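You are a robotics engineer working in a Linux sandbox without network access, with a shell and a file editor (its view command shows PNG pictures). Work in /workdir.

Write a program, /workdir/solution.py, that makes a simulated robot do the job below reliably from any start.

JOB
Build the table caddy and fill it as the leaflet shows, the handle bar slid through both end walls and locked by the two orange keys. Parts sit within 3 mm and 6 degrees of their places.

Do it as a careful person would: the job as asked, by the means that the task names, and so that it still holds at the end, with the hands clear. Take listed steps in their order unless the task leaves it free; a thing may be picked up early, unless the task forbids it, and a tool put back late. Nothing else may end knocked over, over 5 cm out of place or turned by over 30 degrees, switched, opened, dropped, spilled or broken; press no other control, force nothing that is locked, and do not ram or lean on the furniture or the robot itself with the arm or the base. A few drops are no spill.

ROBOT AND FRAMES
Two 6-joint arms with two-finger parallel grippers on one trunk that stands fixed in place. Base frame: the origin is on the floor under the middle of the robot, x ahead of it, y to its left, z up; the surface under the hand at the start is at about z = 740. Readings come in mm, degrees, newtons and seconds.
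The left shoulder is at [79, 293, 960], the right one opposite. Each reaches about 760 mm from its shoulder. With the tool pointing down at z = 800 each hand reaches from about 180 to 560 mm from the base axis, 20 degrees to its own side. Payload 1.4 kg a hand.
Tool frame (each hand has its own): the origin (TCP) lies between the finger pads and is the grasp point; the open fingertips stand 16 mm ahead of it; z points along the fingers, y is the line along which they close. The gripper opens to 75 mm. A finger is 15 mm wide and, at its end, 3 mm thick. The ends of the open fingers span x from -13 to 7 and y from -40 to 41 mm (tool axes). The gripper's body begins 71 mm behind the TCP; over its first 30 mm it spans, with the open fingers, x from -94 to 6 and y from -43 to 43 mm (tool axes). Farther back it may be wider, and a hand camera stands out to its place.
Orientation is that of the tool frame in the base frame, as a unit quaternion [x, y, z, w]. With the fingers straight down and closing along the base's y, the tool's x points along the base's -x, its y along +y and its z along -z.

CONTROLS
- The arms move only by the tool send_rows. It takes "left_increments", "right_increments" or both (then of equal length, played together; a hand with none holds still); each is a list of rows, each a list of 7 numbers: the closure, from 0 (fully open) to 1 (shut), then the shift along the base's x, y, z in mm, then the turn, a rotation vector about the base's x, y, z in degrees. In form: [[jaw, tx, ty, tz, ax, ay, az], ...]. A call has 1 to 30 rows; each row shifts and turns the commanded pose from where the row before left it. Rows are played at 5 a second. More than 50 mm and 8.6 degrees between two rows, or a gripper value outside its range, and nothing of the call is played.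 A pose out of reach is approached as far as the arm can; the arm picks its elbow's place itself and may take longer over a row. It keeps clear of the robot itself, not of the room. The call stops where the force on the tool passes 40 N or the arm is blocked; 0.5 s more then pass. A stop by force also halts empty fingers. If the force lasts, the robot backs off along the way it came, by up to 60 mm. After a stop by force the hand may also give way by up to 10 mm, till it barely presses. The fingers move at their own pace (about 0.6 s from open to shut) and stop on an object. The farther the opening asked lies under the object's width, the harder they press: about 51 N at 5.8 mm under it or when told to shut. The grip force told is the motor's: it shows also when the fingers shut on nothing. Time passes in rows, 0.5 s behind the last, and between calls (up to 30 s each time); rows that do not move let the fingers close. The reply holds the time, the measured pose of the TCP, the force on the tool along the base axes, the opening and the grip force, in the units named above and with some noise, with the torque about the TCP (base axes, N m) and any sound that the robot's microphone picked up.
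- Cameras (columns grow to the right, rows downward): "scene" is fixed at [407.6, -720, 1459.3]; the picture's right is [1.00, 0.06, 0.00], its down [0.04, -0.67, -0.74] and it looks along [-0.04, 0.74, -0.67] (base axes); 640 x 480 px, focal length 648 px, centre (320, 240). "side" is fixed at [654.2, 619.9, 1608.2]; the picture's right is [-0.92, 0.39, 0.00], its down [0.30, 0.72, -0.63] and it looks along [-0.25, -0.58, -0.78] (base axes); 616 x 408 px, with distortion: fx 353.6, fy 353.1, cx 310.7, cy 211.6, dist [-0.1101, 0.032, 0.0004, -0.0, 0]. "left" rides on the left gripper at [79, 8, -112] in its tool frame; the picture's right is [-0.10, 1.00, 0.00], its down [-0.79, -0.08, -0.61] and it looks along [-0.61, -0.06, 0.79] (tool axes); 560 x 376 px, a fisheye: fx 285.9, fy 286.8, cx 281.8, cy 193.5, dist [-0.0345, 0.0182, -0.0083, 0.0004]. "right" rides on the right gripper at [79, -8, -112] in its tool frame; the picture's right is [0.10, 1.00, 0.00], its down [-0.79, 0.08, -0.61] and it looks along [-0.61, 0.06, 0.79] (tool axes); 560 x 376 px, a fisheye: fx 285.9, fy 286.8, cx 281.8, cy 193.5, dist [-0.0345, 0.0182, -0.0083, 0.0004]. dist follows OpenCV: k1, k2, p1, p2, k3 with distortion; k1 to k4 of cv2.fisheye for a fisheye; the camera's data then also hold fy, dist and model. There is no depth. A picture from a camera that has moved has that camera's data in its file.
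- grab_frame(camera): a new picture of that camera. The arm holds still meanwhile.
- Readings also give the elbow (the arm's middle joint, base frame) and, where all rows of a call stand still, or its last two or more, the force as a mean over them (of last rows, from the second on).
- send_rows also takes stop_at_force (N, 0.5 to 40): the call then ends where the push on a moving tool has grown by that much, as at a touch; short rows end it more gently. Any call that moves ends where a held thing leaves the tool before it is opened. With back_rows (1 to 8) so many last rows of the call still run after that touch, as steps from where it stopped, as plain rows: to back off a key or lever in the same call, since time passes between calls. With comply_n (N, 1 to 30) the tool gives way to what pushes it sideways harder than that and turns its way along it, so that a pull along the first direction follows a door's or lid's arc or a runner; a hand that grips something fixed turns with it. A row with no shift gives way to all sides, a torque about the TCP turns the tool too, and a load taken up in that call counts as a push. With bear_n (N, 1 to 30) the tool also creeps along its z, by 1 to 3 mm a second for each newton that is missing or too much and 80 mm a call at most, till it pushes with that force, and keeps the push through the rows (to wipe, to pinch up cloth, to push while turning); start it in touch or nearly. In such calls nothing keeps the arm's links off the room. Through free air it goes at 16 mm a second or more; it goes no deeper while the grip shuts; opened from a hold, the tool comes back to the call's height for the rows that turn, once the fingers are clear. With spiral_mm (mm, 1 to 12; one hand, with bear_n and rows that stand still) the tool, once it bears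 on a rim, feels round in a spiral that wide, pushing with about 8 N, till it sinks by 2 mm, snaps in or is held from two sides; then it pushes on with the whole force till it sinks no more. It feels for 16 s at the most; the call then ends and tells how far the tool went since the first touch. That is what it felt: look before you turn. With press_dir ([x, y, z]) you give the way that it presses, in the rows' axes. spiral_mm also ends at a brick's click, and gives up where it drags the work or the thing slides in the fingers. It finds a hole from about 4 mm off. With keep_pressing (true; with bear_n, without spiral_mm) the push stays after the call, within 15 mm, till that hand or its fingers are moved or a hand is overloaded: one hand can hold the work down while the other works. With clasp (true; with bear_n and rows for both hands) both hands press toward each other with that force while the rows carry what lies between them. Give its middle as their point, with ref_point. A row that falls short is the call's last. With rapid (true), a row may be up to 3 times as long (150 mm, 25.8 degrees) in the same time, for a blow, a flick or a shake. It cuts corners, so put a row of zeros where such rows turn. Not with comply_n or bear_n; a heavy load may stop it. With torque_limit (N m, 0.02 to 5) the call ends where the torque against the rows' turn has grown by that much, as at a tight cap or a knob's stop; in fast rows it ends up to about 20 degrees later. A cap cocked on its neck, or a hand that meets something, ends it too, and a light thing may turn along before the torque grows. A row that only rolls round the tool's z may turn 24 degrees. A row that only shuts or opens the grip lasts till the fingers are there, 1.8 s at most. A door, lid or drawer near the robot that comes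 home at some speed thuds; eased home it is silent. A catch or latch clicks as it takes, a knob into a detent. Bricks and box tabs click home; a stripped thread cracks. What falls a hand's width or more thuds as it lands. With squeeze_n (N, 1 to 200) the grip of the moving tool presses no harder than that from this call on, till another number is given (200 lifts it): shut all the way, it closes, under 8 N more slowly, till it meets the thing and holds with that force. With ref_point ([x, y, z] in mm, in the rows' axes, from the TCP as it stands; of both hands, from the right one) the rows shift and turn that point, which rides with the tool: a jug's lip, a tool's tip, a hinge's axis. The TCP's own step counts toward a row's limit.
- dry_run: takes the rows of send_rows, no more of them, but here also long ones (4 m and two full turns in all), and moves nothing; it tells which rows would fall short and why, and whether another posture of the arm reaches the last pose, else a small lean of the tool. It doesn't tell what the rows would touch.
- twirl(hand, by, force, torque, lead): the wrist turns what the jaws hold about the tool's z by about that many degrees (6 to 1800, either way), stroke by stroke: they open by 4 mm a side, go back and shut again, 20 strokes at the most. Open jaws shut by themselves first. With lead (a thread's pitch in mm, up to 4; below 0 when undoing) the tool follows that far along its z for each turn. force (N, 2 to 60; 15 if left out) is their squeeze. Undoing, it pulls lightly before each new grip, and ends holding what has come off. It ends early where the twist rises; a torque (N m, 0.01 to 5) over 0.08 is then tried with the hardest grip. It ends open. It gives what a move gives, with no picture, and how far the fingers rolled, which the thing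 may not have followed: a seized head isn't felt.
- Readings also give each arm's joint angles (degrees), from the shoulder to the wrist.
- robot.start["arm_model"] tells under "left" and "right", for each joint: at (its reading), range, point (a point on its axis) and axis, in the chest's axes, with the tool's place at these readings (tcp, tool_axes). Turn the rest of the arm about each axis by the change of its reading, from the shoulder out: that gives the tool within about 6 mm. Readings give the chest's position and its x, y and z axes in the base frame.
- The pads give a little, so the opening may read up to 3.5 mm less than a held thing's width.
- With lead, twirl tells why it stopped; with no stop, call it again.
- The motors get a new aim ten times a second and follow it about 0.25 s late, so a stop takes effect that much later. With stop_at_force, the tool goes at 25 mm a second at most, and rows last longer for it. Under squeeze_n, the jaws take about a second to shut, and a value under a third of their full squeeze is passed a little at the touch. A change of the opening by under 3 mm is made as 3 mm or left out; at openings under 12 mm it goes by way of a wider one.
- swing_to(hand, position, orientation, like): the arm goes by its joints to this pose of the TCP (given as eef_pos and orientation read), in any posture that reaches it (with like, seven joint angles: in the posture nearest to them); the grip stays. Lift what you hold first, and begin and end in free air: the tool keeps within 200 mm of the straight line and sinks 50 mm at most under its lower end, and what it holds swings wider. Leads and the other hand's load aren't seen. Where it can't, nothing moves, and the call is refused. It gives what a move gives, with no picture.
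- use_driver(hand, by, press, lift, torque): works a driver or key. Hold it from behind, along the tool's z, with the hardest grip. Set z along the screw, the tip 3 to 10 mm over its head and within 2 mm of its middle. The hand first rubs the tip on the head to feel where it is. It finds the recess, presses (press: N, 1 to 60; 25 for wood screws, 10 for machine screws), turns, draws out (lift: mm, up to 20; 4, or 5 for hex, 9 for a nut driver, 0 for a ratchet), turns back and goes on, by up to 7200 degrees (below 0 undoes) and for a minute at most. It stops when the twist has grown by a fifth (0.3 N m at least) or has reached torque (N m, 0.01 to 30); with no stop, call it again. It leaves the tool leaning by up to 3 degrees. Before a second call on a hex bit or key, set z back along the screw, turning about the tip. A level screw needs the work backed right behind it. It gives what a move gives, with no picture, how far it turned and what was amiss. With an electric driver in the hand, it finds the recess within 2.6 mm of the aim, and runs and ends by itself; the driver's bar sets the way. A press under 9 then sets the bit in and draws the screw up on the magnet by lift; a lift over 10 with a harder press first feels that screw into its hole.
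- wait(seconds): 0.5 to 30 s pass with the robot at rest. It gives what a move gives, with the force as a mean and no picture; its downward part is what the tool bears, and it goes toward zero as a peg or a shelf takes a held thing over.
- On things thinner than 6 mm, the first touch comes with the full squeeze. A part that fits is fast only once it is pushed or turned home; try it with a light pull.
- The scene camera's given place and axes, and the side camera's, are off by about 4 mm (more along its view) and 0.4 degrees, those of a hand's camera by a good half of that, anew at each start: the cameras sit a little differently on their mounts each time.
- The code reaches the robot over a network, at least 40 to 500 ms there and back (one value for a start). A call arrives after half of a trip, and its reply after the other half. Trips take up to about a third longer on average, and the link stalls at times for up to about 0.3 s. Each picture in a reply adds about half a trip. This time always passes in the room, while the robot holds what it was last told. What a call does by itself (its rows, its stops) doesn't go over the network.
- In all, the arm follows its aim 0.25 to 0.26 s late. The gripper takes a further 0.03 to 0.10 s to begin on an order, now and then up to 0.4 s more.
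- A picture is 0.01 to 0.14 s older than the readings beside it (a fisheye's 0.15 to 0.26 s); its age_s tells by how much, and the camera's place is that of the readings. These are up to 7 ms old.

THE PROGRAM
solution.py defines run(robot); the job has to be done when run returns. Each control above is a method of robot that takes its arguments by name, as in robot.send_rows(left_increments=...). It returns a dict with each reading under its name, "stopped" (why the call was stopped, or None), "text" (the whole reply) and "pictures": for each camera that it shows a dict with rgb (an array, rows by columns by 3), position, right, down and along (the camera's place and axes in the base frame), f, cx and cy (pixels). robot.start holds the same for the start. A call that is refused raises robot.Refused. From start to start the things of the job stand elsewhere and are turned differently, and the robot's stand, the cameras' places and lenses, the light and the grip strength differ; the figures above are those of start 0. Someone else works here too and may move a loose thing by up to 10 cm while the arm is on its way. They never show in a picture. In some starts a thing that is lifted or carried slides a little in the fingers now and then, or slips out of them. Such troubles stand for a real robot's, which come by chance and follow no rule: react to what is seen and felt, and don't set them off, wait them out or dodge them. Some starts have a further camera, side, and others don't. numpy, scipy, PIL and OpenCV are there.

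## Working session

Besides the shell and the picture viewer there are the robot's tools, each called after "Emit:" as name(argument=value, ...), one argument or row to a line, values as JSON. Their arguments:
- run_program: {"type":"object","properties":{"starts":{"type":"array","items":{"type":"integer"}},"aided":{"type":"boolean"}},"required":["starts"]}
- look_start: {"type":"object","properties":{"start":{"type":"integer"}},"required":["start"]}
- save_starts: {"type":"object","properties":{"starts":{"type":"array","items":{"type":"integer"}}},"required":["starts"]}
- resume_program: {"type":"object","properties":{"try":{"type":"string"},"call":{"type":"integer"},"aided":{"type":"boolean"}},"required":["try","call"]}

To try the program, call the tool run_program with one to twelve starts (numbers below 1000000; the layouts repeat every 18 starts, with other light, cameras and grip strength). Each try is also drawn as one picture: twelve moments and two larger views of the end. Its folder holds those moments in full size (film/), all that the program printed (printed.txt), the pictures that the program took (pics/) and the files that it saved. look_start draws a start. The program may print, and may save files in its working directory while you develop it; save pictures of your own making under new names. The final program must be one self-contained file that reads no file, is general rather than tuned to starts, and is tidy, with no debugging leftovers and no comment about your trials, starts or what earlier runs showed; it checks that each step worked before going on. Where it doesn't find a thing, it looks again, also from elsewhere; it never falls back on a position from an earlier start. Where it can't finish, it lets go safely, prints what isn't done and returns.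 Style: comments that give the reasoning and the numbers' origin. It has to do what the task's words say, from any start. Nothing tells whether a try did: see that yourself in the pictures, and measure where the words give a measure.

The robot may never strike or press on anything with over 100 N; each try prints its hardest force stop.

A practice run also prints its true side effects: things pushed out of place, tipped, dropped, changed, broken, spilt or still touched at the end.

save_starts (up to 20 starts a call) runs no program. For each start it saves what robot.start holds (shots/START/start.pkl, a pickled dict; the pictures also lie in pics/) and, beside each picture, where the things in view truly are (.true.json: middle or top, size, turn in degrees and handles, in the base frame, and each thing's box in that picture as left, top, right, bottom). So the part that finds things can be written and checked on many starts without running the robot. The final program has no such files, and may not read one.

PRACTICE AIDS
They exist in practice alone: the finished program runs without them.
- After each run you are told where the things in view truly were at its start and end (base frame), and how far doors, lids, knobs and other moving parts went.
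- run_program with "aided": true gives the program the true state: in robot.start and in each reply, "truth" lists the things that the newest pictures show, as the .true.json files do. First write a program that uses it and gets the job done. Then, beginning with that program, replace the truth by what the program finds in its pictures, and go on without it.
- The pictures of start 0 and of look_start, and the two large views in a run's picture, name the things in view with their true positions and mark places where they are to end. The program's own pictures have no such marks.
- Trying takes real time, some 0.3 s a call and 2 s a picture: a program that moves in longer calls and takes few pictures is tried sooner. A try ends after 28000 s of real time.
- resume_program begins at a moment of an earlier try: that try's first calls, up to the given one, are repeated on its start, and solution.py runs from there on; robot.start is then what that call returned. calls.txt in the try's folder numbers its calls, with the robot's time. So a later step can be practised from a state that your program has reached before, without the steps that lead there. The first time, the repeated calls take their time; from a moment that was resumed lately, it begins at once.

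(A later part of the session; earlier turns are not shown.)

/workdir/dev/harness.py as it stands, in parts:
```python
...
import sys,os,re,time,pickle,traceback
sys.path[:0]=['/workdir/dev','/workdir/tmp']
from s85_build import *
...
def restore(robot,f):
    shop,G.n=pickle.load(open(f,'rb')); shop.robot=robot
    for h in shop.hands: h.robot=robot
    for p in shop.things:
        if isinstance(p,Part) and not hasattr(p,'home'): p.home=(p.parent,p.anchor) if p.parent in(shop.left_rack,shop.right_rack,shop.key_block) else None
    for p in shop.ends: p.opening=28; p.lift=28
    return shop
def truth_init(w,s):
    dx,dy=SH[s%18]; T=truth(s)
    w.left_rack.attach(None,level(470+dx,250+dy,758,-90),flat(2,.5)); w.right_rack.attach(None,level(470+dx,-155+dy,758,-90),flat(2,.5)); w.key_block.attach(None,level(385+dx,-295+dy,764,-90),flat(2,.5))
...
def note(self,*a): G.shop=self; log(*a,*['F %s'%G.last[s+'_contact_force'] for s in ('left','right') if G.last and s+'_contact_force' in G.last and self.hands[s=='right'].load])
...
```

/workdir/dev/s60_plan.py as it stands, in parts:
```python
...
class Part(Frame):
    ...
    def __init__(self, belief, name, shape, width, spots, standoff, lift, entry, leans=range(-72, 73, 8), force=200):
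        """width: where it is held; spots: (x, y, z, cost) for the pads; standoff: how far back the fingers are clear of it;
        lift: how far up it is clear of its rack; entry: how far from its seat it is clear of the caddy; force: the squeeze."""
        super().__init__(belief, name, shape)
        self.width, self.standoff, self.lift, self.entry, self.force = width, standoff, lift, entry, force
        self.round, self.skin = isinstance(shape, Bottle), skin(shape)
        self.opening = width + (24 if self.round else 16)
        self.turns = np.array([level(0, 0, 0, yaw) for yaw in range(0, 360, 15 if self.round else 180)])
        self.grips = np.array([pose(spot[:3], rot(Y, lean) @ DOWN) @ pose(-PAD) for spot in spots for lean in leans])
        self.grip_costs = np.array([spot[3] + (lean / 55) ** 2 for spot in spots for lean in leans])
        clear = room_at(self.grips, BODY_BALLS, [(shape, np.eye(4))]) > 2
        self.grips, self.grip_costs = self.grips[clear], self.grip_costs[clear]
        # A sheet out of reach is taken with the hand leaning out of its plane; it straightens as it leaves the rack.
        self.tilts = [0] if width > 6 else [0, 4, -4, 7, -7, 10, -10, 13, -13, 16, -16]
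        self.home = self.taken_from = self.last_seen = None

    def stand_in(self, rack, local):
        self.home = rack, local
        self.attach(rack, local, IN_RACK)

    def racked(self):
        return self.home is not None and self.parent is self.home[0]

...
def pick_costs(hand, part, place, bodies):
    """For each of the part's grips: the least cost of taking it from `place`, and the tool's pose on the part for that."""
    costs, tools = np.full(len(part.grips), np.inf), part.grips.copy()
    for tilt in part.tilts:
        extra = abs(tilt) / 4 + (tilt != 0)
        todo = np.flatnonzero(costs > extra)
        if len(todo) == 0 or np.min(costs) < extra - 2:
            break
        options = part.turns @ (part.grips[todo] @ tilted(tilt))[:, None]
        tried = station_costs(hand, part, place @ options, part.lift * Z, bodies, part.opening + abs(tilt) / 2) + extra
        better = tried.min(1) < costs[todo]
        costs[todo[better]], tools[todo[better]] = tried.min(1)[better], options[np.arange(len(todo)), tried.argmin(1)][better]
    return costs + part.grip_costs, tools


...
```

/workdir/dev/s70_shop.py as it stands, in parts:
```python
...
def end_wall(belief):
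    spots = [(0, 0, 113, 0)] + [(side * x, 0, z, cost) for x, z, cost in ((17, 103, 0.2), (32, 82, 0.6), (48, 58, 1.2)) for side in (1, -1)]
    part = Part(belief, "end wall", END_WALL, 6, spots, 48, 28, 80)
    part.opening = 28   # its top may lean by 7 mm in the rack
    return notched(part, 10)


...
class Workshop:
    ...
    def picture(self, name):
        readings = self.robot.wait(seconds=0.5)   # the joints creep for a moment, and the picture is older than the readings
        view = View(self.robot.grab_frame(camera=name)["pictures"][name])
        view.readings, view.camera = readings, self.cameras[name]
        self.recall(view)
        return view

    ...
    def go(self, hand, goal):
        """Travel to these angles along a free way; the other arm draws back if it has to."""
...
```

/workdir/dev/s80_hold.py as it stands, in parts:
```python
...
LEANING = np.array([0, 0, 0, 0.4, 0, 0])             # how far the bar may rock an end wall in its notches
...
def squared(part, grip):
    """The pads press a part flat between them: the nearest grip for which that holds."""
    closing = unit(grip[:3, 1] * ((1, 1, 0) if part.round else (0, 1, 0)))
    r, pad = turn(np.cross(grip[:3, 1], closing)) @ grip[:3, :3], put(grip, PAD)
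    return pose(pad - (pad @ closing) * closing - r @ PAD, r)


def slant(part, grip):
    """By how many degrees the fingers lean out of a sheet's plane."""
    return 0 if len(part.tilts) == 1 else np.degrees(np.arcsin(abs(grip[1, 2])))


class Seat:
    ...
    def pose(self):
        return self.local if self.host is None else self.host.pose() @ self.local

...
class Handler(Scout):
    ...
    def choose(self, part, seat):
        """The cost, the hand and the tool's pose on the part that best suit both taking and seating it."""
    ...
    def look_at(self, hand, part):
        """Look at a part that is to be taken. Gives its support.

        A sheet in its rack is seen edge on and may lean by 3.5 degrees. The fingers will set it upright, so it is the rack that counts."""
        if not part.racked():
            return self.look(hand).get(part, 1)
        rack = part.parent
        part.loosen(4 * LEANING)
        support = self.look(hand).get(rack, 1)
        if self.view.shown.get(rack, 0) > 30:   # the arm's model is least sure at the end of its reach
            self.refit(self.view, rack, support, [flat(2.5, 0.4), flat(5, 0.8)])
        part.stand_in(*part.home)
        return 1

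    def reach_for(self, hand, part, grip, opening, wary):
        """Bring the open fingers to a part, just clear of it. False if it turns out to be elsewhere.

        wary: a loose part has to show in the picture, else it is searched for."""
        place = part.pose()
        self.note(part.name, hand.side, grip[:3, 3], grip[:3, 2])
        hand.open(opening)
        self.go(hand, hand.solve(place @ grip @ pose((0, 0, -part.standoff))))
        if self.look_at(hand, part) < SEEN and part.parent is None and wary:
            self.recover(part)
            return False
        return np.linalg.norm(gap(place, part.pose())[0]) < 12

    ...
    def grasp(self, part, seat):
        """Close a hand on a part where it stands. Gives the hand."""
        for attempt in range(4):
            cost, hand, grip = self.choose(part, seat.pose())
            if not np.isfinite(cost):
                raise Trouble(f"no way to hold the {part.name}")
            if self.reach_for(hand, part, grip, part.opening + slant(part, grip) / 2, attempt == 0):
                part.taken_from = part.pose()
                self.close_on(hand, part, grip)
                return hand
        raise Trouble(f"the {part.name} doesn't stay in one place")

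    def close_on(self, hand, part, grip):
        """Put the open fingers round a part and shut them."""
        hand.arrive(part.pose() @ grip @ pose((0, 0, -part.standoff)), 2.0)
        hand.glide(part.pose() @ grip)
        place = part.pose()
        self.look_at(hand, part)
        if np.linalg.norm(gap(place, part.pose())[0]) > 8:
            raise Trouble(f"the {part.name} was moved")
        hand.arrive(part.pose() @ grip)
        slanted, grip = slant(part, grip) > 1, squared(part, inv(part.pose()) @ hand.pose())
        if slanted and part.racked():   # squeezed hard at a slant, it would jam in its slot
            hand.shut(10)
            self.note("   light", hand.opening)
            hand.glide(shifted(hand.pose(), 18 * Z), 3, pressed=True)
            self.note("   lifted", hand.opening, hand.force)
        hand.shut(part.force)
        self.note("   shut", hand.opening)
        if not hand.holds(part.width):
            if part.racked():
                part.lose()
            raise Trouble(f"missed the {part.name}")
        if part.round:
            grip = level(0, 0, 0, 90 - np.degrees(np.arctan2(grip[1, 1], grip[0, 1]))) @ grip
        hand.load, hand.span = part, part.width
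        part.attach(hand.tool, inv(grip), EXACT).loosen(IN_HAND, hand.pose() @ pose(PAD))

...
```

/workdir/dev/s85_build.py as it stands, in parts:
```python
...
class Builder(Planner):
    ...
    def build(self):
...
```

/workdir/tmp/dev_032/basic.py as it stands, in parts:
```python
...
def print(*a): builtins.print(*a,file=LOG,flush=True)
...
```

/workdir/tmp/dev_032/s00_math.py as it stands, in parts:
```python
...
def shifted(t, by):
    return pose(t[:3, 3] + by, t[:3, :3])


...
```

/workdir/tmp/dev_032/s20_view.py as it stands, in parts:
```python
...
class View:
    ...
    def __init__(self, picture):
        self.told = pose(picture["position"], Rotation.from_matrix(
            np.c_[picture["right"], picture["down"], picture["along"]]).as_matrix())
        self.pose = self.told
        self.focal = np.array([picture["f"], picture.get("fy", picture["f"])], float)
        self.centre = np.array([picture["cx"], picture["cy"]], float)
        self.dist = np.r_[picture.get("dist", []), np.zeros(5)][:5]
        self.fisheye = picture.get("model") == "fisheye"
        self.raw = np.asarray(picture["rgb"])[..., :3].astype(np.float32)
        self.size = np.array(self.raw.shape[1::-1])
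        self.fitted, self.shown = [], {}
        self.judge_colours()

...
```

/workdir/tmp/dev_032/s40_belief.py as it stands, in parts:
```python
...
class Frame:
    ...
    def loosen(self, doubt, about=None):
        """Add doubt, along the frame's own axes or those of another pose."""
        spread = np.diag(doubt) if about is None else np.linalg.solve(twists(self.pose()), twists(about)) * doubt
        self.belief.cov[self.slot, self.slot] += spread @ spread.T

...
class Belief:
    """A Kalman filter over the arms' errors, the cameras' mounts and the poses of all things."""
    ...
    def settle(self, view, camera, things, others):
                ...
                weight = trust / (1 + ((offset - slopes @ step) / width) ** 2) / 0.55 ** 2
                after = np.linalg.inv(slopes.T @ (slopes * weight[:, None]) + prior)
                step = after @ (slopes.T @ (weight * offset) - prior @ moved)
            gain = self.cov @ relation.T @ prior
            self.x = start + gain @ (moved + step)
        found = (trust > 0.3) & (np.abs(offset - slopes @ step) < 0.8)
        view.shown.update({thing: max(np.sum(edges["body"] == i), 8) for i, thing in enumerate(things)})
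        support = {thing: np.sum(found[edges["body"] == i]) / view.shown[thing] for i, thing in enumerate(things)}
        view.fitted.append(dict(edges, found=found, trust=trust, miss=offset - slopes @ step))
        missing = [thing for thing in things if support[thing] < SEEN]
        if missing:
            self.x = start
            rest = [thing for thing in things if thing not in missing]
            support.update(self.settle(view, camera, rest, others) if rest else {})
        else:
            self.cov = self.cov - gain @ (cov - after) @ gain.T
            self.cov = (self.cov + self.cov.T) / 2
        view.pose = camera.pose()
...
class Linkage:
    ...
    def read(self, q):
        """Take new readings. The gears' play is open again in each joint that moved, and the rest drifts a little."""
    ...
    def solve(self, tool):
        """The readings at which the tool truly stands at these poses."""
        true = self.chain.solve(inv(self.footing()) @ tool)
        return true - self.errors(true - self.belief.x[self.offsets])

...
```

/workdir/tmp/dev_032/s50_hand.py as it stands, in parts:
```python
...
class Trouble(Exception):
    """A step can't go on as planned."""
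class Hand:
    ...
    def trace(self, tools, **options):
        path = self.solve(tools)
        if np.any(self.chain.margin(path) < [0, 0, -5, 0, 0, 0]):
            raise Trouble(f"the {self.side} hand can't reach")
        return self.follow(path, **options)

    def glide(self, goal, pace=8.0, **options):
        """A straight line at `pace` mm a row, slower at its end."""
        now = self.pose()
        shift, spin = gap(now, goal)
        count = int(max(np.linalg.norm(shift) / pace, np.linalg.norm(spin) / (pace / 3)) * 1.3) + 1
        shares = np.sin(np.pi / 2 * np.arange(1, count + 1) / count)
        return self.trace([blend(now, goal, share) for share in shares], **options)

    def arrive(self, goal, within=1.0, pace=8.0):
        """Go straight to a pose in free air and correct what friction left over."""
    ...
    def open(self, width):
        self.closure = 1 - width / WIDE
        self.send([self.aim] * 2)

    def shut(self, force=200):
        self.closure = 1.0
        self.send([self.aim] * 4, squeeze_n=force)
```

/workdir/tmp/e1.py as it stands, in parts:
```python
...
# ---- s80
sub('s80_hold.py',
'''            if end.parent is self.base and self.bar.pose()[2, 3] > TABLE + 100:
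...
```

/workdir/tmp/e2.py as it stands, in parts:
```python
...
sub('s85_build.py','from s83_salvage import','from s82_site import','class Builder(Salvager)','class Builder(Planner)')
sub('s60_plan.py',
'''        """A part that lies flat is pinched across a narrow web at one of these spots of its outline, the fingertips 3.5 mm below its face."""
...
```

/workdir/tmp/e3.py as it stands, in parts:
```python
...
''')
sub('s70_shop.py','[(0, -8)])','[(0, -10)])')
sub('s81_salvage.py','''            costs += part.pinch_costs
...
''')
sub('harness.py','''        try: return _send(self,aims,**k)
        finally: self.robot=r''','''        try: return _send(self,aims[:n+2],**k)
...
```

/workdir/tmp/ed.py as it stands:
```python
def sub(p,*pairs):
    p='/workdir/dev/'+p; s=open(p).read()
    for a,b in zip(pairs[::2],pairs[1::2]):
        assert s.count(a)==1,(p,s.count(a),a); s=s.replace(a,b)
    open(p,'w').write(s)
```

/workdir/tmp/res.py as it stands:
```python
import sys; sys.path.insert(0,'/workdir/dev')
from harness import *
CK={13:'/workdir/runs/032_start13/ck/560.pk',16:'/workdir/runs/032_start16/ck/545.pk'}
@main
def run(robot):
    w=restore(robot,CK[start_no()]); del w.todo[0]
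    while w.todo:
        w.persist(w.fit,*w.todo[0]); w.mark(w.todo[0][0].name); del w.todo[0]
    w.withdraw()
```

```bash
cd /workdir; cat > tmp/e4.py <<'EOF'
import sys; sys.path.insert(0,'/workdir/tmp')
from ed import sub
sub('s60_plan.py',
'''        # A sheet out of reach is taken with the hand leaning out of its plane; it straightens as it leaves the rack.
        self.tilts = [0] if width > 6 else [0, 4, -4, 7, -7, 10, -10, 13, -13, 16, -16]
''','''        # A sheet out of reach is taken with the hand leaning out of its plane: (degrees, cost). Its slot has play for about 7 degrees.
        self.slants = [] if width > 6 else [(4, 2), (7, 3.5), (10, 9)]
''',
'''    for tilt in part.tilts:
        extra = abs(tilt) / 4 + (tilt != 0)
''','''    for tilt, extra in [(0, 0)] + [(sign * tilt, extra) for tilt, extra in part.slants for sign in (1, -1)]:
''')
sub('s70_shop.py',
'''    part.opening = 28   # its top may lean by 7 mm in the rack
''','''    part.opening = 30   # its top may lean by 9 mm in the rack
    part.slants = [(tilt, 2 + tilt / 4) for tilt in (7, 10, 13, 16)]
''')
sub('s80_hold.py',
'''    return 0 if len(part.tilts) == 1 else np.degrees(np.arcsin(abs(grip[1, 2])))
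''','''    return np.degrees(np.arcsin(abs(grip[1, 2]))) if part.slants else 0


def gripping(part, grip):
    """The tool's pose for a grip. The fingers go round a sheet that leans in its rack, but they don't lean with it."""
    tool = part.pose() @ grip
    return pose(tool[:3, 3], (part.parent.pose() @ part.anchor @ grip)[:3, :3]) if part.racked() else tool
''',
'''        """Look at a part that is to be taken. Gives its support.

        A sheet in its rack is seen edge on and may lean by 3.5 degrees. The fingers will set it upright, so it is the rack that counts."""
''','''        """Look at a part that is to be taken. Gives its support. A sheet in its rack is seen edge on; the rack vouches for it."""
''',
'''        part.loosen(4 * LEANING)
''','''        part.loosen(4 * LEANING)   # its slot lets it lean by 4 degrees
''',
'''        part.stand_in(*part.home)
        return 1
''','''        return 1
''',
'''        self.go(hand, hand.solve(place @ grip @ pose((0, 0, -part.standoff))))''','''        self.go(hand, hand.solve(gripping(part, grip) @ pose((0, 0, -part.standoff))))''',
'''        for attempt in range(4):
            cost, hand, grip = self.choose(part, seat.pose())
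''','''        if part.racked():
            part.stand_in(*part.home)
        for attempt in range(4):
            cost, hand, grip = self.choose(part, seat.pose())
''',
'''        hand.arrive(part.pose() @ grip @ pose((0, 0, -part.standoff)), 2.0)
        hand.glide(part.pose() @ grip)
        place = part.pose()
''','''        hand.arrive(gripping(part, grip) @ pose((0, 0, -part.standoff)), 2.0)
        if not hand.glide(gripping(part, grip), stop_at_force=20):
            raise Trouble(f"the fingers don't get round the {part.name}")
        place = part.pose()
''',
'''        hand.arrive(part.pose() @ grip)
        slanted, grip = slant(part, grip) > 1, squared(part, inv(part.pose()) @ hand.pose())
        if slanted and part.racked():   # squeezed hard at a slant, it would jam in its slot
            hand.shut(10)
            self.note("   light", hand.opening)
            hand.glide(shifted(hand.pose(), 18 * Z), 3, pressed=True)
            self.note("   lifted", hand.opening, hand.force)
        hand.shut(part.force)
''','''        hand.arrive(gripping(part, grip))
        planned, grip = grip, squared(part, inv(part.pose()) @ hand.pose())
        if part in self.ends and part.racked() and slant(part, planned) > 1:
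            self.ease_out(hand, part, planned)
        hand.shut(part.force)
''',
'''    def close_on(self, hand, part, grip):''','''    def ease_out(self, hand, part, grip):
        """Fingers that shut at a slant lever a tall sheet against the side of its slot, where it jams, and pull the hand along by 6 mm.

        So they shut lightly, and the hand holds against that pull while it lifts the sheet out."""
        upright = part.parent.pose() @ part.anchor
        against = 7 * np.sign(grip[1, 2]) * upright[:3, 1]
        hand.shut(10)
        self.note("   light", hand.opening, gap(upright @ grip, hand.pose())[0])
        hand.trace([shifted(upright @ grip, against + height * Z) for height in (0, 0, 3, 6, 9, 12, 15, 18)], pressed=True)
        self.note("   lifted", hand.opening, hand.force, gap(upright @ grip, hand.pose())[0])

    def close_on(self, hand, part, grip):''')
sub('harness.py','''    for p in shop.ends: p.opening=28; p.lift=28
''','''    for p in shop.things:
        if isinstance(p,Part) and not hasattr(p,'slants'):
            new=end_wall(Belief()) if p in shop.ends else None
            p.slants=new.slants if new else [] if p.width>6 else [(4,2),(7,3.5),(10,9)]
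            if new: p.opening,p.lift=new.opening,new.lift
''')
EOF
python tmp/e4.py; grep -n "tilts" dev/*.py tmp/fake.py; cp tmp/res.py solution.py
```

```text
dev/s25_find.py:128:    tilts = rng.choice([0, 0, 0, 10, 10, 45], count) * rng.normal(0, 1, count)
dev/s25_find.py:129:    places = spun(X, tilts) @ spun(Z, rng.uniform(0, 360, count)) @ lying
```

Emit:
resume_program(
  try="032_start13",
  call=560,
  aided=true,
)

```text
start 13: the program ran to its end; ended at 1190 s after 215 calls; force stops 0; side effects: none; picture: runs/035_start13/film.png
truly, at the start (base frame, mm): caddy base middle [450.0, 30.0, 746.0], turned 6.0 degrees; side wall middle [525.0, 200.0, 778.0], turned -90.0 degrees; side wall middle [615.0, 200.0, 778.0], turned -90.0 degrees; tabbed divider middle [570.0, 200.0, 778.0], turned -90.0 degrees; cross divider middle [525.0, -205.0, 770.0], turned -90.0 degrees; end wall middle [570.0, -205.0, 815.0], turned -90.0 degrees; end wall middle [615.0, -205.0, 815.0], turned -90.0 degrees; handle bar middle [425.0, -180.0, 758.0], turned -90.0 degrees; orange key middle [463.0, -345.0, 770.0], turned -90.0 degrees; orange key middle [507.0, -345.0, 770.0], turned -90.0 degrees; salt shaker middle [571.0, -22.0, 780.0], turned -178.0 degrees; pepper shaker middle [435.0, 237.0, 780.0], turned -85.0 degrees; sauce bottle middle [354.0, 351.0, 791.0], turned 100.0 degrees; mustard bottle middle [512.0, 343.0, 791.0], turned -125.0 degrees
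truly, at the end (base frame, mm): caddy base middle [395.0, 18.0, 746.0], turned -74.0 degrees; side wall middle [341.0, 3.0, 772.0], turned -74.0 degrees; side wall middle [449.0, 33.0, 772.0], turned -74.0 degrees; tabbed divider middle [395.0, 18.0, 772.0], turned -74.0 degrees; cross divider middle [395.0, 18.0, 776.0], turned -164.0 degrees; end wall middle [380.0, 72.0, 821.0], turned -164.0 degrees; end wall middle [410.0, -36.0, 821.0], turned -164.0 degrees; handle bar middle [395.0, 18.0, 877.0], turned -75.0 degrees; orange key middle [412.0, -42.0, 886.0], turned 15.0 degrees; orange key middle [379.0, 79.0, 886.0], turned 16.0 degrees; salt shaker middle [429.0, -1.0, 792.0], turned -164.0 degrees; pepper shaker middle [414.0, 54.0, 792.0], turned -130.0 degrees; sauce bottle middle [376.0, -18.0, 803.0], turned 101.0 degrees; mustard bottle middle [360.0, 38.0, 803.0], turned -155.0 degrees
```

```bash
cd /workdir; grep -v " look [lr] " runs/035_start13/log.txt | sed 's/  */ /g' | cut -c1-200 | head -70
```

```text
[560 0s] end wall right [-10.67 -1.74 110.54] [-0.63 0.17 -0.75]
[570 893s] light 8.3 [-4.7 0.4 -0.43]
[571 896s] lifted 5.9 3.3793490497431606 [ 3.15 -2.04 15.92]
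[572 898s] shut 5.4
[579 915s] SLID [ 2.98 -0.14 4.83 -0.01 -0.73 0.34]
[589 927s] gate 48 [ 0.25 -0.29 52.57 0.02 0.1 0.11] [ 0.39 1.06 43.35 0.02 -0.01 -0.12] F [0.5, 0.0, 0.4]
[595 934s] gate 26 [ 0.53 0.63 30.45 0.09 -0.35 0.05] [ 0.58 0.34 20.4 -0.05 -0.02 0.01] F [1.1, -0.1, 0.6]
[596 937s] home [-0.12 -0.24 -1.37 -0.02 0.09 0.05] F [-1.9, -1.0, 8.2]
[603 945s] checked end wall [ 0.15 0.2 -0.27 0.01 -0.1 -0.02]
[603 945s] TRUE caddy base [395 18 746] y-74.0 t0; end wall [379 72 821] y-164.0 t0; end wall [410 -36 821] y-164.0 t0; 
[603 945s] CHECKPOINT 603 end wall
[603 945s] handle bar right [79.39 0. 10.4 ] [-0.14 0. -0.99]
[613 961s] shut 15.2
[629 981s] gate 148 [152.08 0.15 0.21 0.11 -0.2 0.1 ] [140.56 0.58 0.32 -0.12 -0.09 0.08] F [3.3, 0.0, 0.4]
[633 984s] seen [141.37 0.48 0.02 -0.31 -0.05 0. ]
[638 989s] slid 135 [134.8 -0. 0.09 -0.04 -0.04 -0. ] [390.76 18.83]
[643 995s] slid 105 [102.65 0.16 0.11 0.13 -0.45 0.15] [390.79 18.79]
[648 1001s] slid 75 [75.86 0.12 -0.43 0.27 0.28 -0.36] [390.89 18.85]
[653 1007s] slid 48 [49.87 -0.61 0.08 -0.01 -0.56 -0.19] [390.88 18.86]
[663 1021s] gate 36 [40.39 0.44 -0.03 -0.1 -0.29 -0.26] [27.63 -0.26 -0.2 0.03 -0.26 0.25] F [-0.9, -1.0, -0.6]
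[667 1024s] seen [27.85 0.12 -0.25 0.08 -0.33 0.15]
[672 1029s] slid 22 [21.13 0.22 -0.12 0.2 -0.01 0.18] [391.04 18.88]
[677 1035s] slid 1.5 [ 1.2 0.06 -0.28 -0.34 -0.03 -0.08] [391.02 18.83]
[684 1043s] bar [ 0.72 -0.06 -0.61 -0.18 -0.01 -0.02] 3.158193389861829 -2.0550457912665294
[684 1043s] TRUE caddy base [395 18 746] y-74.0 t0; handle bar [395 18 877] y-74.0 t0; 
[684 1043s] CHECKPOINT 684 handle bar
[684 1043s] key right [-2.76 0. 29.61] [ 0.28 0. -0.96]
[693 1057s] shut 5.0
[699 1068s] spare 3.2136720172573163 -2.0139398411477174
[707 1079s] gate 17 [ 0.15 0.18 20.65 0.03 0.25 0.22] [ 0.58 0.03 13.21 0.01 -0.08 -0.31] F [0.7, 1.0, 1.1]
[708 1081s] home [-0.95 -0.13 -0.62 -0.06 0.22 -0.13] F [1.2, 0.1, 6.7]
[713 1086s] pushed -3.8 [ 0.29 0.41 0.55 0.15 0.02 -0.16] [ 1.69 -0.44 124.54] 1.1 0.1
[718 1091s] pushed -2.1 [ 0.1 0.45 0.88 -0.22 -0.03 -0.14] [ 2.37 -0.5 124.52] 0.5 0.8
[725 1100s] checked key [0.05 0.17 0.04 0.17 0.27 0.92]
[725 1100s] TRUE caddy base [395 18 746] y-74.0 t0; orange key [412 -40 886] y16.0 t0; orange key [ 507 -345 770] y-90.0 t0; side w [0, -56, 26]; side w [0, 56, 26]; tabbed [0, 0, 26]; cross [0, 0, 30
[725 1100s] CHECKPOINT 725 key
[725 1100s] key right [-4.07 0. 29.14] [ 0.41 0. -0.91]
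[735 1116s] shut 5.0
[743 1137s] spare 0.9796275290680256 0.4330069833601584
[752 1148s] gate 17 [-0.89 -0.07 20.98 0.04 0.4 -0. ] [-0.79 0.32 12.57 0.02 0.29 0.06] F [1.8, 2.1, 1.4]
[753 1150s] home [-1.06 -0.54 -0.07 0.01 0.18 -0.04] F [1.5, 2.3, 3.4]
[758 1154s] pushed 3.1 [-0.25 -0.06 0.38 -0.05 0.11 0.26] [ -0.03 -0.15 124.56] 0.4 0.9
[765 1162s] checked key [ 0.47 0.26 0.02 -0.2 0.56 0.08]
[771 1178s] review -0.5 [0.26 0.24 0.12 0.36 0.07 0.1 ]
[771 1178s] TRUE caddy base [395 18 746] y-74.0 t0; orange key [412 -42 886] y15.0 t0; orange key [379 79 886] y16.0 t0; side w [0, -56, 26]; side w [0, 56, 26]; tabbed [0, 0, 26]; cross [0, 0, 30]; e
[771 1178s] CHECKPOINT 771 key
[775 1190s] real 487 s
```

```bash
cd /workdir; rm -rf tmp/dev_035; cp -r dev tmp/dev_035
```

```text
(no output)
```

Emit:
resume_program(
  try="032_start16",
  call=545,
  aided=true,
)

```text
start 16: the program ran to its end; ended at 1006 s after 108 calls; force stops 0; side effects: none; picture: runs/036_start16/film.png
truly, at the start (base frame, mm): caddy base middle [370.0, 70.0, 746.0], turned -174.0 degrees; side wall middle [425.0, 300.0, 778.0], turned -90.0 degrees; side wall middle [515.0, 300.0, 778.0], turned -90.0 degrees; tabbed divider middle [470.0, 300.0, 778.0], turned -90.0 degrees; cross divider middle [425.0, -105.0, 770.0], turned -90.0 degrees; end wall middle [470.0, -105.0, 815.0], turned -90.0 degrees; end wall middle [515.0, -105.0, 815.0], turned -90.0 degrees; handle bar middle [325.0, -80.0, 758.0], turned -90.0 degrees; orange key middle [363.0, -245.0, 770.0], turned -90.0 degrees; orange key middle [407.0, -245.0, 770.0], turned -90.0 degrees; salt shaker middle [248.0, -100.0, 780.0], turned -163.0 degrees; pepper shaker middle [246.0, 223.0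, 780.0], turned 130.0 degrees; sauce bottle middle [351.0, 392.0, 791.0], turned 55.0 degrees; mustard bottle middle [500.0, 499.0, 791.0], turned 3.0 degrees; red letter v middle [365.0, -490.0, 783.0], turned -90.0 degrees; red letter i middle [425.0, -490.0, 783.0], turned -90.0 degrees
truly, at the end (base frame, mm): caddy base middle [300.0, 94.0, 746.0], turned -179.0 degrees; side wall middle [299.0, 150.0, 772.0], turned -178.0 degrees; side wall middle [301.0, 38.0, 772.0], turned -178.0 degrees; tabbed divider middle [300.0, 94.0, 772.0], turned -178.0 degrees; cross divider middle [300.0, 94.0, 776.0], turned -89.0 degrees; end wall middle [244.0, 93.0, 821.0], turned -89.0 degrees; end wall middle [356.0, 96.0, 821.0], turned -89.0 degrees; handle bar middle [299.0, 94.0, 877.0], turned 1.0 degrees; orange key middle [362.0, 96.0, 886.0], turned 92.0 degrees; orange key middle [237.0, 93.0, 886.0], turned -88.0 degrees; salt shaker middle [327.0, 123.0, 792.0], turned -117.0 degrees; pepper shaker middle [271.0, 122.0, 792.0], turned -168.0 degrees; sauce bottle middle [327.0, 66.0, 803.0], turned -34.0 degrees; mustard bottle middle [272.0, 67.0, 803.0], turned -146.0 degrees; red letter v middle [365.0, -490.0, 783.0], turned -90.0 degrees; red letter i middle [425.0, -490.0, 783.0], turned -90.0 degrees
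```

```bash
cd /workdir; sed -E 's/(leftra|rightr|keyblo|saltsh|pepper|sauceb|mustar|sidewa|tabbed|crossd):[0-9]+ //g; s/  */ /g' runs/036_start16/log.txt | cut -c1-170 | head -70
```

```text
[545 0s] key right [-4.07 0. 29.14] [ 0.41 0. -0.91]
[550 848s] look r key:100 key:97 
[554 853s] look r key:100 key:91 
[555 855s] shut 4.9
[562 876s] look l endwal:67 endwal:98 handle:96 key:90 key:97 | ERR key [-0.3 0.3 -0.4] tilt 0/1
[564 878s] look r base:100 endwal:69 endwal:72 handle:98 key:100 | ERR key [-0.5 0.7 -0.4] tilt 0/1
[564 878s] spare 4.951128739250308 -3.8831440211812875
[572 886s] look l endwal:73 endwal:94 handle:95 key:88 key:95 | ERR key [0.4 0.4 0.1] tilt 0/0
[574 888s] look r base:100 endwal:74 endwal:63 handle:99 key:80 | ERR key [0.4 0.5 0.2] tilt 0/0
[575 891s] gate 17 [-0.1 -0.17 20.41 0.08 -0.01 -0.05] [ 0.52 -0.82 14.56 0.01 -0.09 -0.12] F [1.5, 1.2, 0.7]
[577 892s] look l endwal:98 key:90 endwal:74 handle:94 key:96 | ERR key [-0. -0.2 0.3] tilt 0/0
[579 894s] look r base:100 endwal:81 endwal:62 handle:97 key:90 | ERR key [-0.1 -0. 0.3] tilt 0/0
[579 894s] seen [ 0.52 -0.64 14.31 -0.06 -0.26 -0.06]
[580 896s] home [-0.27 -1.3 -0.66 -0.32 0.07 -0.11] F [2.0, 0.9, 3.3]
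[583 899s] look l key:88 endwal:95 endwal:68 handle:97 key:100 | ERR key [ 0.9 -0.5 -0.8] tilt 0/0
[585 901s] look r base:100 endwal:79 endwal:70 handle:87 key:11 | ERR key [0.1 0.6 0.7] tilt 0/0
[585 901s] pushed -5.5 [ 0.85 0.43 -0.12 -0.2 -0.15 -0.04] [ -1.55 -0.1 124.86] 3.9 -2.7
[588 904s] look l key:90 endwal:68 endwal:88 handle:96 key:87 | ERR key [-0.1 -0.3 -0.8] tilt 0/0
[590 906s] look r base:100 endwal:78 endwal:65 handle:88 | ERR key [-0.3 0.2 0.6] tilt 0/0
[590 906s] pushed -4.9 [ 0.93 0.27 0.95 -0.07 -0.24 -0.04] [ 1.17 -0.39 124.88] 1.3 0.0
[593 909s] look l key:86 endwal:70 endwal:89 handle:97 key:100 | ERR key [-0.3 0.6 -0.5] tilt 1/0
[595 911s] look r base:100 endwal:81 endwal:75 handle:90 | ERR key [-0.5 1. 0.6] tilt 1/0
[595 911s] pushed -3.3 [ 0.76 0.21 1.78 -0.22 -0.21 -0.29] [ 1.98 -0.54 124.98] 0.1 1.1
[600 917s] look l endwal:92 key:90 endwal:72 handle:95 key:100 
[602 919s] look r base:100 endwal:74 endwal:91 handle:93 key:100 
[602 919s] checked key [-0.14 -0.02 0.01 0.61 -1.22 0.08]
[602 919s] TRUE caddy base [300 94 746] y-179.0 t0; orange key [361 96 886] y92.0 t0; orange key [ 407 -245 770] y-90.0 t0; side w [1, -56, 26]; side w [0, 56, 26]; tabbe
[602 919s] CHECKPOINT 602 key
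[602 919s] key right [ 1.39 -0. 29.9 ] [-0.14 0. -0.99]
[606 927s] look r 
[609 930s] look r 
[611 933s] shut 4.9
[617 950s] look l base:99 endwal:54 endwal:92 handle:98 key:97 key:60 | ERR key [0.5 0. 0.6] tilt 0/0
[619 952s] look r base:42 endwal:20 endwal:76 handle:88 key:95 key:100 | ERR key [ 0.5 -0.7 0.4] tilt 0/1
[619 952s] spare 1.3640759508364155 0.4528073820728622
[626 960s] look l base:98 endwal:51 endwal:87 handle:97 key:97 key:55 | ERR key [-0.1 -0.1 -0.3] tilt 1/0
[628 961s] look r base:61 endwal:29 endwal:76 handle:94 key:97 key:100 | ERR key [-0. 0.1 -0.4] tilt 1/0
[630 965s] gate 17 [ 0.54 0.31 20.93 0.01 0.03 -0.29] [-0.31 -0.37 12.89 -0.24 0.03 0.22] F [0.0, 0.4, 1.9]
[631 967s] home [-0.1 0.4 -0.32 0.32 -0.05 0.17] F [1.7, 2.5, 6.6]
[634 969s] look l key:91 base:98 endwal:57 endwal:79 handle:97 key:100 | ERR key [-0.1 0.4 0.2] tilt 1/0
[636 971s] look r base:61 endwal:14 endwal:74 handle:93 key:97 key:90 | ERR key [-0.3 0.2 -0. ] tilt 1/0
[636 971s] pushed 2.4 [-0.26 0.1 0.74 0.22 -0.05 0.04] [ 0.99 0.05 124.91] 0.4 1.6
[641 978s] look l base:99 endwal:60 endwal:82 handle:99 key:97 key:53 
[643 980s] look r base:66 endwal:23 endwal:76 handle:93 key:97 key:100 
[643 980s] checked key [-0. -0.13 -0.05 -0.05 -0.64 -0.17]
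[646 985s] look l base:94 endwal:65 endwal:60 handle:82 key:88 key:53 
[649 995s] look r base:93 endwal:55 endwal:58 handle:100 key:60 key:50 
[649 995s] review -0.2 [0.14 0.2 0.1 0.38 0.06 0.11]
[649 995s] TRUE caddy base [300 94 746] y-179.0 t0; orange key [362 96 886] y92.0 t0; orange key [237 93 886] y-88.0 t0; side w [0, -56, 26]; side w [0, 56, 26]; tabbed [
[649 995s] CHECKPOINT 649 key
[653 1006s] real 938 s
```

```bash
cd /workdir; python - <<'EOF'
import sys; sys.path.insert(0,'/workdir/tmp')
from ed import sub
sub('s20_view.py','''        self.fitted, self.shown = [], {}
''','''        self.shown = {}   # for each thing that was fitted, how many of its edge points should show
        self.fitted = []   # dev
''')
sub('s40_belief.py','''miss=offset - slopes @ step))
''','''miss=offset - slopes @ step))   # dev
''')
EOF
cat > dev/header.txt <<'EOF'
"""Builds the table caddy and fills it as its leaflet shows.

The parts fit with 0.2 mm of play, while the arms' readings are some millimetres and degrees off. So one Kalman
filter holds the arms' errors, the cameras' mounts and the poses of all things, and is corrected by fitting the
things' drawn edges to each picture. One hand carries a part while the camera of the other watches it go in.

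Order: survey the table; drag the base to where both arms can work on it; side walls and dividers; bottles;
end walls; handle bar; keys. Each step is checked in pictures, and is begun afresh after trouble.
"""
import copy

import cv2
import numpy as np
from scipy import fft
from scipy.sparse.csgraph import dijkstra
from scipy.spatial import ConvexHull
from scipy.spatial.transform import Rotation
EOF
cat > tmp/build.py <<'EOF'
"""python tmp/build.py: dev/s*.py -> tmp/final.py"""
import glob,re,ast,collections
out=open('/workdir/dev/header.txt').read()
for f in sorted(glob.glob('/workdir/dev/s[0-9][0-9]_*.py')):
    L=[l for l in open(f).read().split('\n') if not re.match(r'(from|import) ',l) and not l.endswith('# dev') and not re.match(r'\s*self\.(note|mark|trail)\(',l)]
    out+='\n\n'+'\n'.join(L).strip('\n')+'\n'
open('/workdir/tmp/final.py','w').write(out)
tree=ast.parse(out)
words=collections.Counter(re.findall(r'[A-Za-z_]\w*',re.sub(r'#.*','',re.sub(r'(?s)""".*?"""','',out))))
names={n.name for n in ast.walk(tree) if isinstance(n,(ast.FunctionDef,ast.ClassDef))}|{n.id for n in ast.walk(tree) if isinstance(n,ast.Name) and isinstance(n.ctx,ast.Store)}|{n.attr for n in ast.walk(tree) if isinstance(n,ast.Attribute) and isinstance(n.ctx,ast.Store)}
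print('used once:',sorted(n for n in names if words[n]<2))
for fn in ast.walk(tree):
    if isinstance(fn,ast.FunctionDef):
        loads={n.id for n in ast.walk(fn) if isinstance(n,ast.Name) and isinstance(n.ctx,ast.Load)}
        dead={n.id for n in ast.walk(fn) if isinstance(n,ast.Name) and isinstance(n.ctx,ast.Store)}|{a.arg for a in fn.args.args}
        dead-=loads|{'_','self'}
        if dead: print('unused in',fn.name,dead)
L=out.split('\n'); print(len(L),'lines; longest',max(map(len,L)),'; over 140:',sum(len(l)>140 for l in L))
ns={}; exec(compile(out,'final','exec'),ns); assert 'run' in ns
EOF
python tmp/build.py; grep -n "dev\b\|note(\|mark(" tmp/final.py
```

```text
used once: ['run']
2652 lines; longest 160 ; over 140: 25
```

```bash
cd /workdir && ls && ls runs | tail -12 && cat tmp/full.py && wc -l dev/*.py
```

```text
dev
pics
runs
shots
solution.py
start0
tmp
031_start22
031_start23
032_start12
032_start13
032_start14
032_start15
032_start16
032_start17
033_start13
034_start13
035_start13
036_start16
import sys; sys.path.insert(0,'/workdir/dev')
from harness import *
@main
def run(robot):
    B.run(robot)
    39 dev/basic.py
    31 dev/cam.py
   136 dev/harness.py
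    41 dev/kin.py
   103 dev/s00_math.py
   256 dev/s10_shapes.py
   225 dev/s20_view.py
   158 dev/s25_find.py
    91 dev/s30_chain.py
   224 dev/s40_belief.py
   149 dev/s50_hand.py
   226 dev/s60_plan.py
   194 dev/s70_shop.py
   196 dev/s75_scout.py
   252 dev/s80_hold.py
   104 dev/s81_salvage.py
   200 dev/s82_site.py
   301 dev/s85_build.py
    31 dev/tools.py
  2957 total
```

```bash
cd /workdir && export OMP_NUM_THREADS=1 && python tmp/build.py && cp tmp/final.py solution.py && wc solution.py && sed -n 1,60p solution.py
```

```text
used once: ['run']
2652 lines; longest 160 ; over 140: 25
  2651  18243 144866 solution.py
"""Builds the table caddy and fills it as its leaflet shows.

The parts fit with 0.2 mm of play, while the arms' readings are some millimetres and degrees off. So one Kalman
filter holds the arms' errors, the cameras' mounts and the poses of all things, and is corrected by fitting the
things' drawn edges to each picture. One hand carries a part while the camera of the other watches it go in.

Order: survey the table; drag the base to where both arms can work on it; side walls and dividers; bottles;
end walls; handle bar; keys. Each step is checked in pictures, and is begun afresh after trouble.
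"""
import copy

import cv2
import numpy as np
from scipy import fft
from scipy.sparse.csgraph import dijkstra
from scipy.spatial import ConvexHull
from scipy.spatial.transform import Rotation


# ---------------------------------------------------------------- poses (4 x 4, mm; angles in degrees)

X, Y, Z = np.eye(3)
DOWN = np.diag([-1.0, 1.0, -1.0])   # the tool's axes with the fingers straight down


def turn(vector):
    """Rotation matrix of a rotation vector in radians."""
    angle = np.sqrt(vector[0] ** 2 + vector[1] ** 2 + vector[2] ** 2)
    if angle < 1e-12:
        return np.eye(3)
    x, y, z = vector[0] / angle, vector[1] / angle, vector[2] / angle
    k = np.array([[0, -z, y], [z, 0, -x], [-y, x, 0]])
    return np.eye(3) + np.sin(angle) * k + (1 - np.cos(angle)) * (k @ k)


def rot(axis, degrees):
    return turn(np.radians(degrees) * np.asarray(axis, float))


def rotvec(r):
    """Rotation vector (radians) of a rotation matrix."""
    v = np.array([r[2, 1] - r[1, 2], r[0, 2] - r[2, 0], r[1, 0] - r[0, 1]]) / 2
    sine, cosine = np.sqrt(v @ v), (r[0, 0] + r[1, 1] + r[2, 2] - 1) / 2
    if cosine < -0.99:
        return Rotation.from_matrix(r).as_rotvec()
    return v if sine < 1e-9 else v * np.arctan2(sine, cosine) / sine


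def pose(place=(0, 0, 0), r=None):
    t = np.eye(4)
    t[:3, 3] = place
    if r is not None:
        t[:3, :3] = r
    return t


def level(x, y, z, yaw=0.0):
    return pose((x, y, z), rot(Z, yaw))
```

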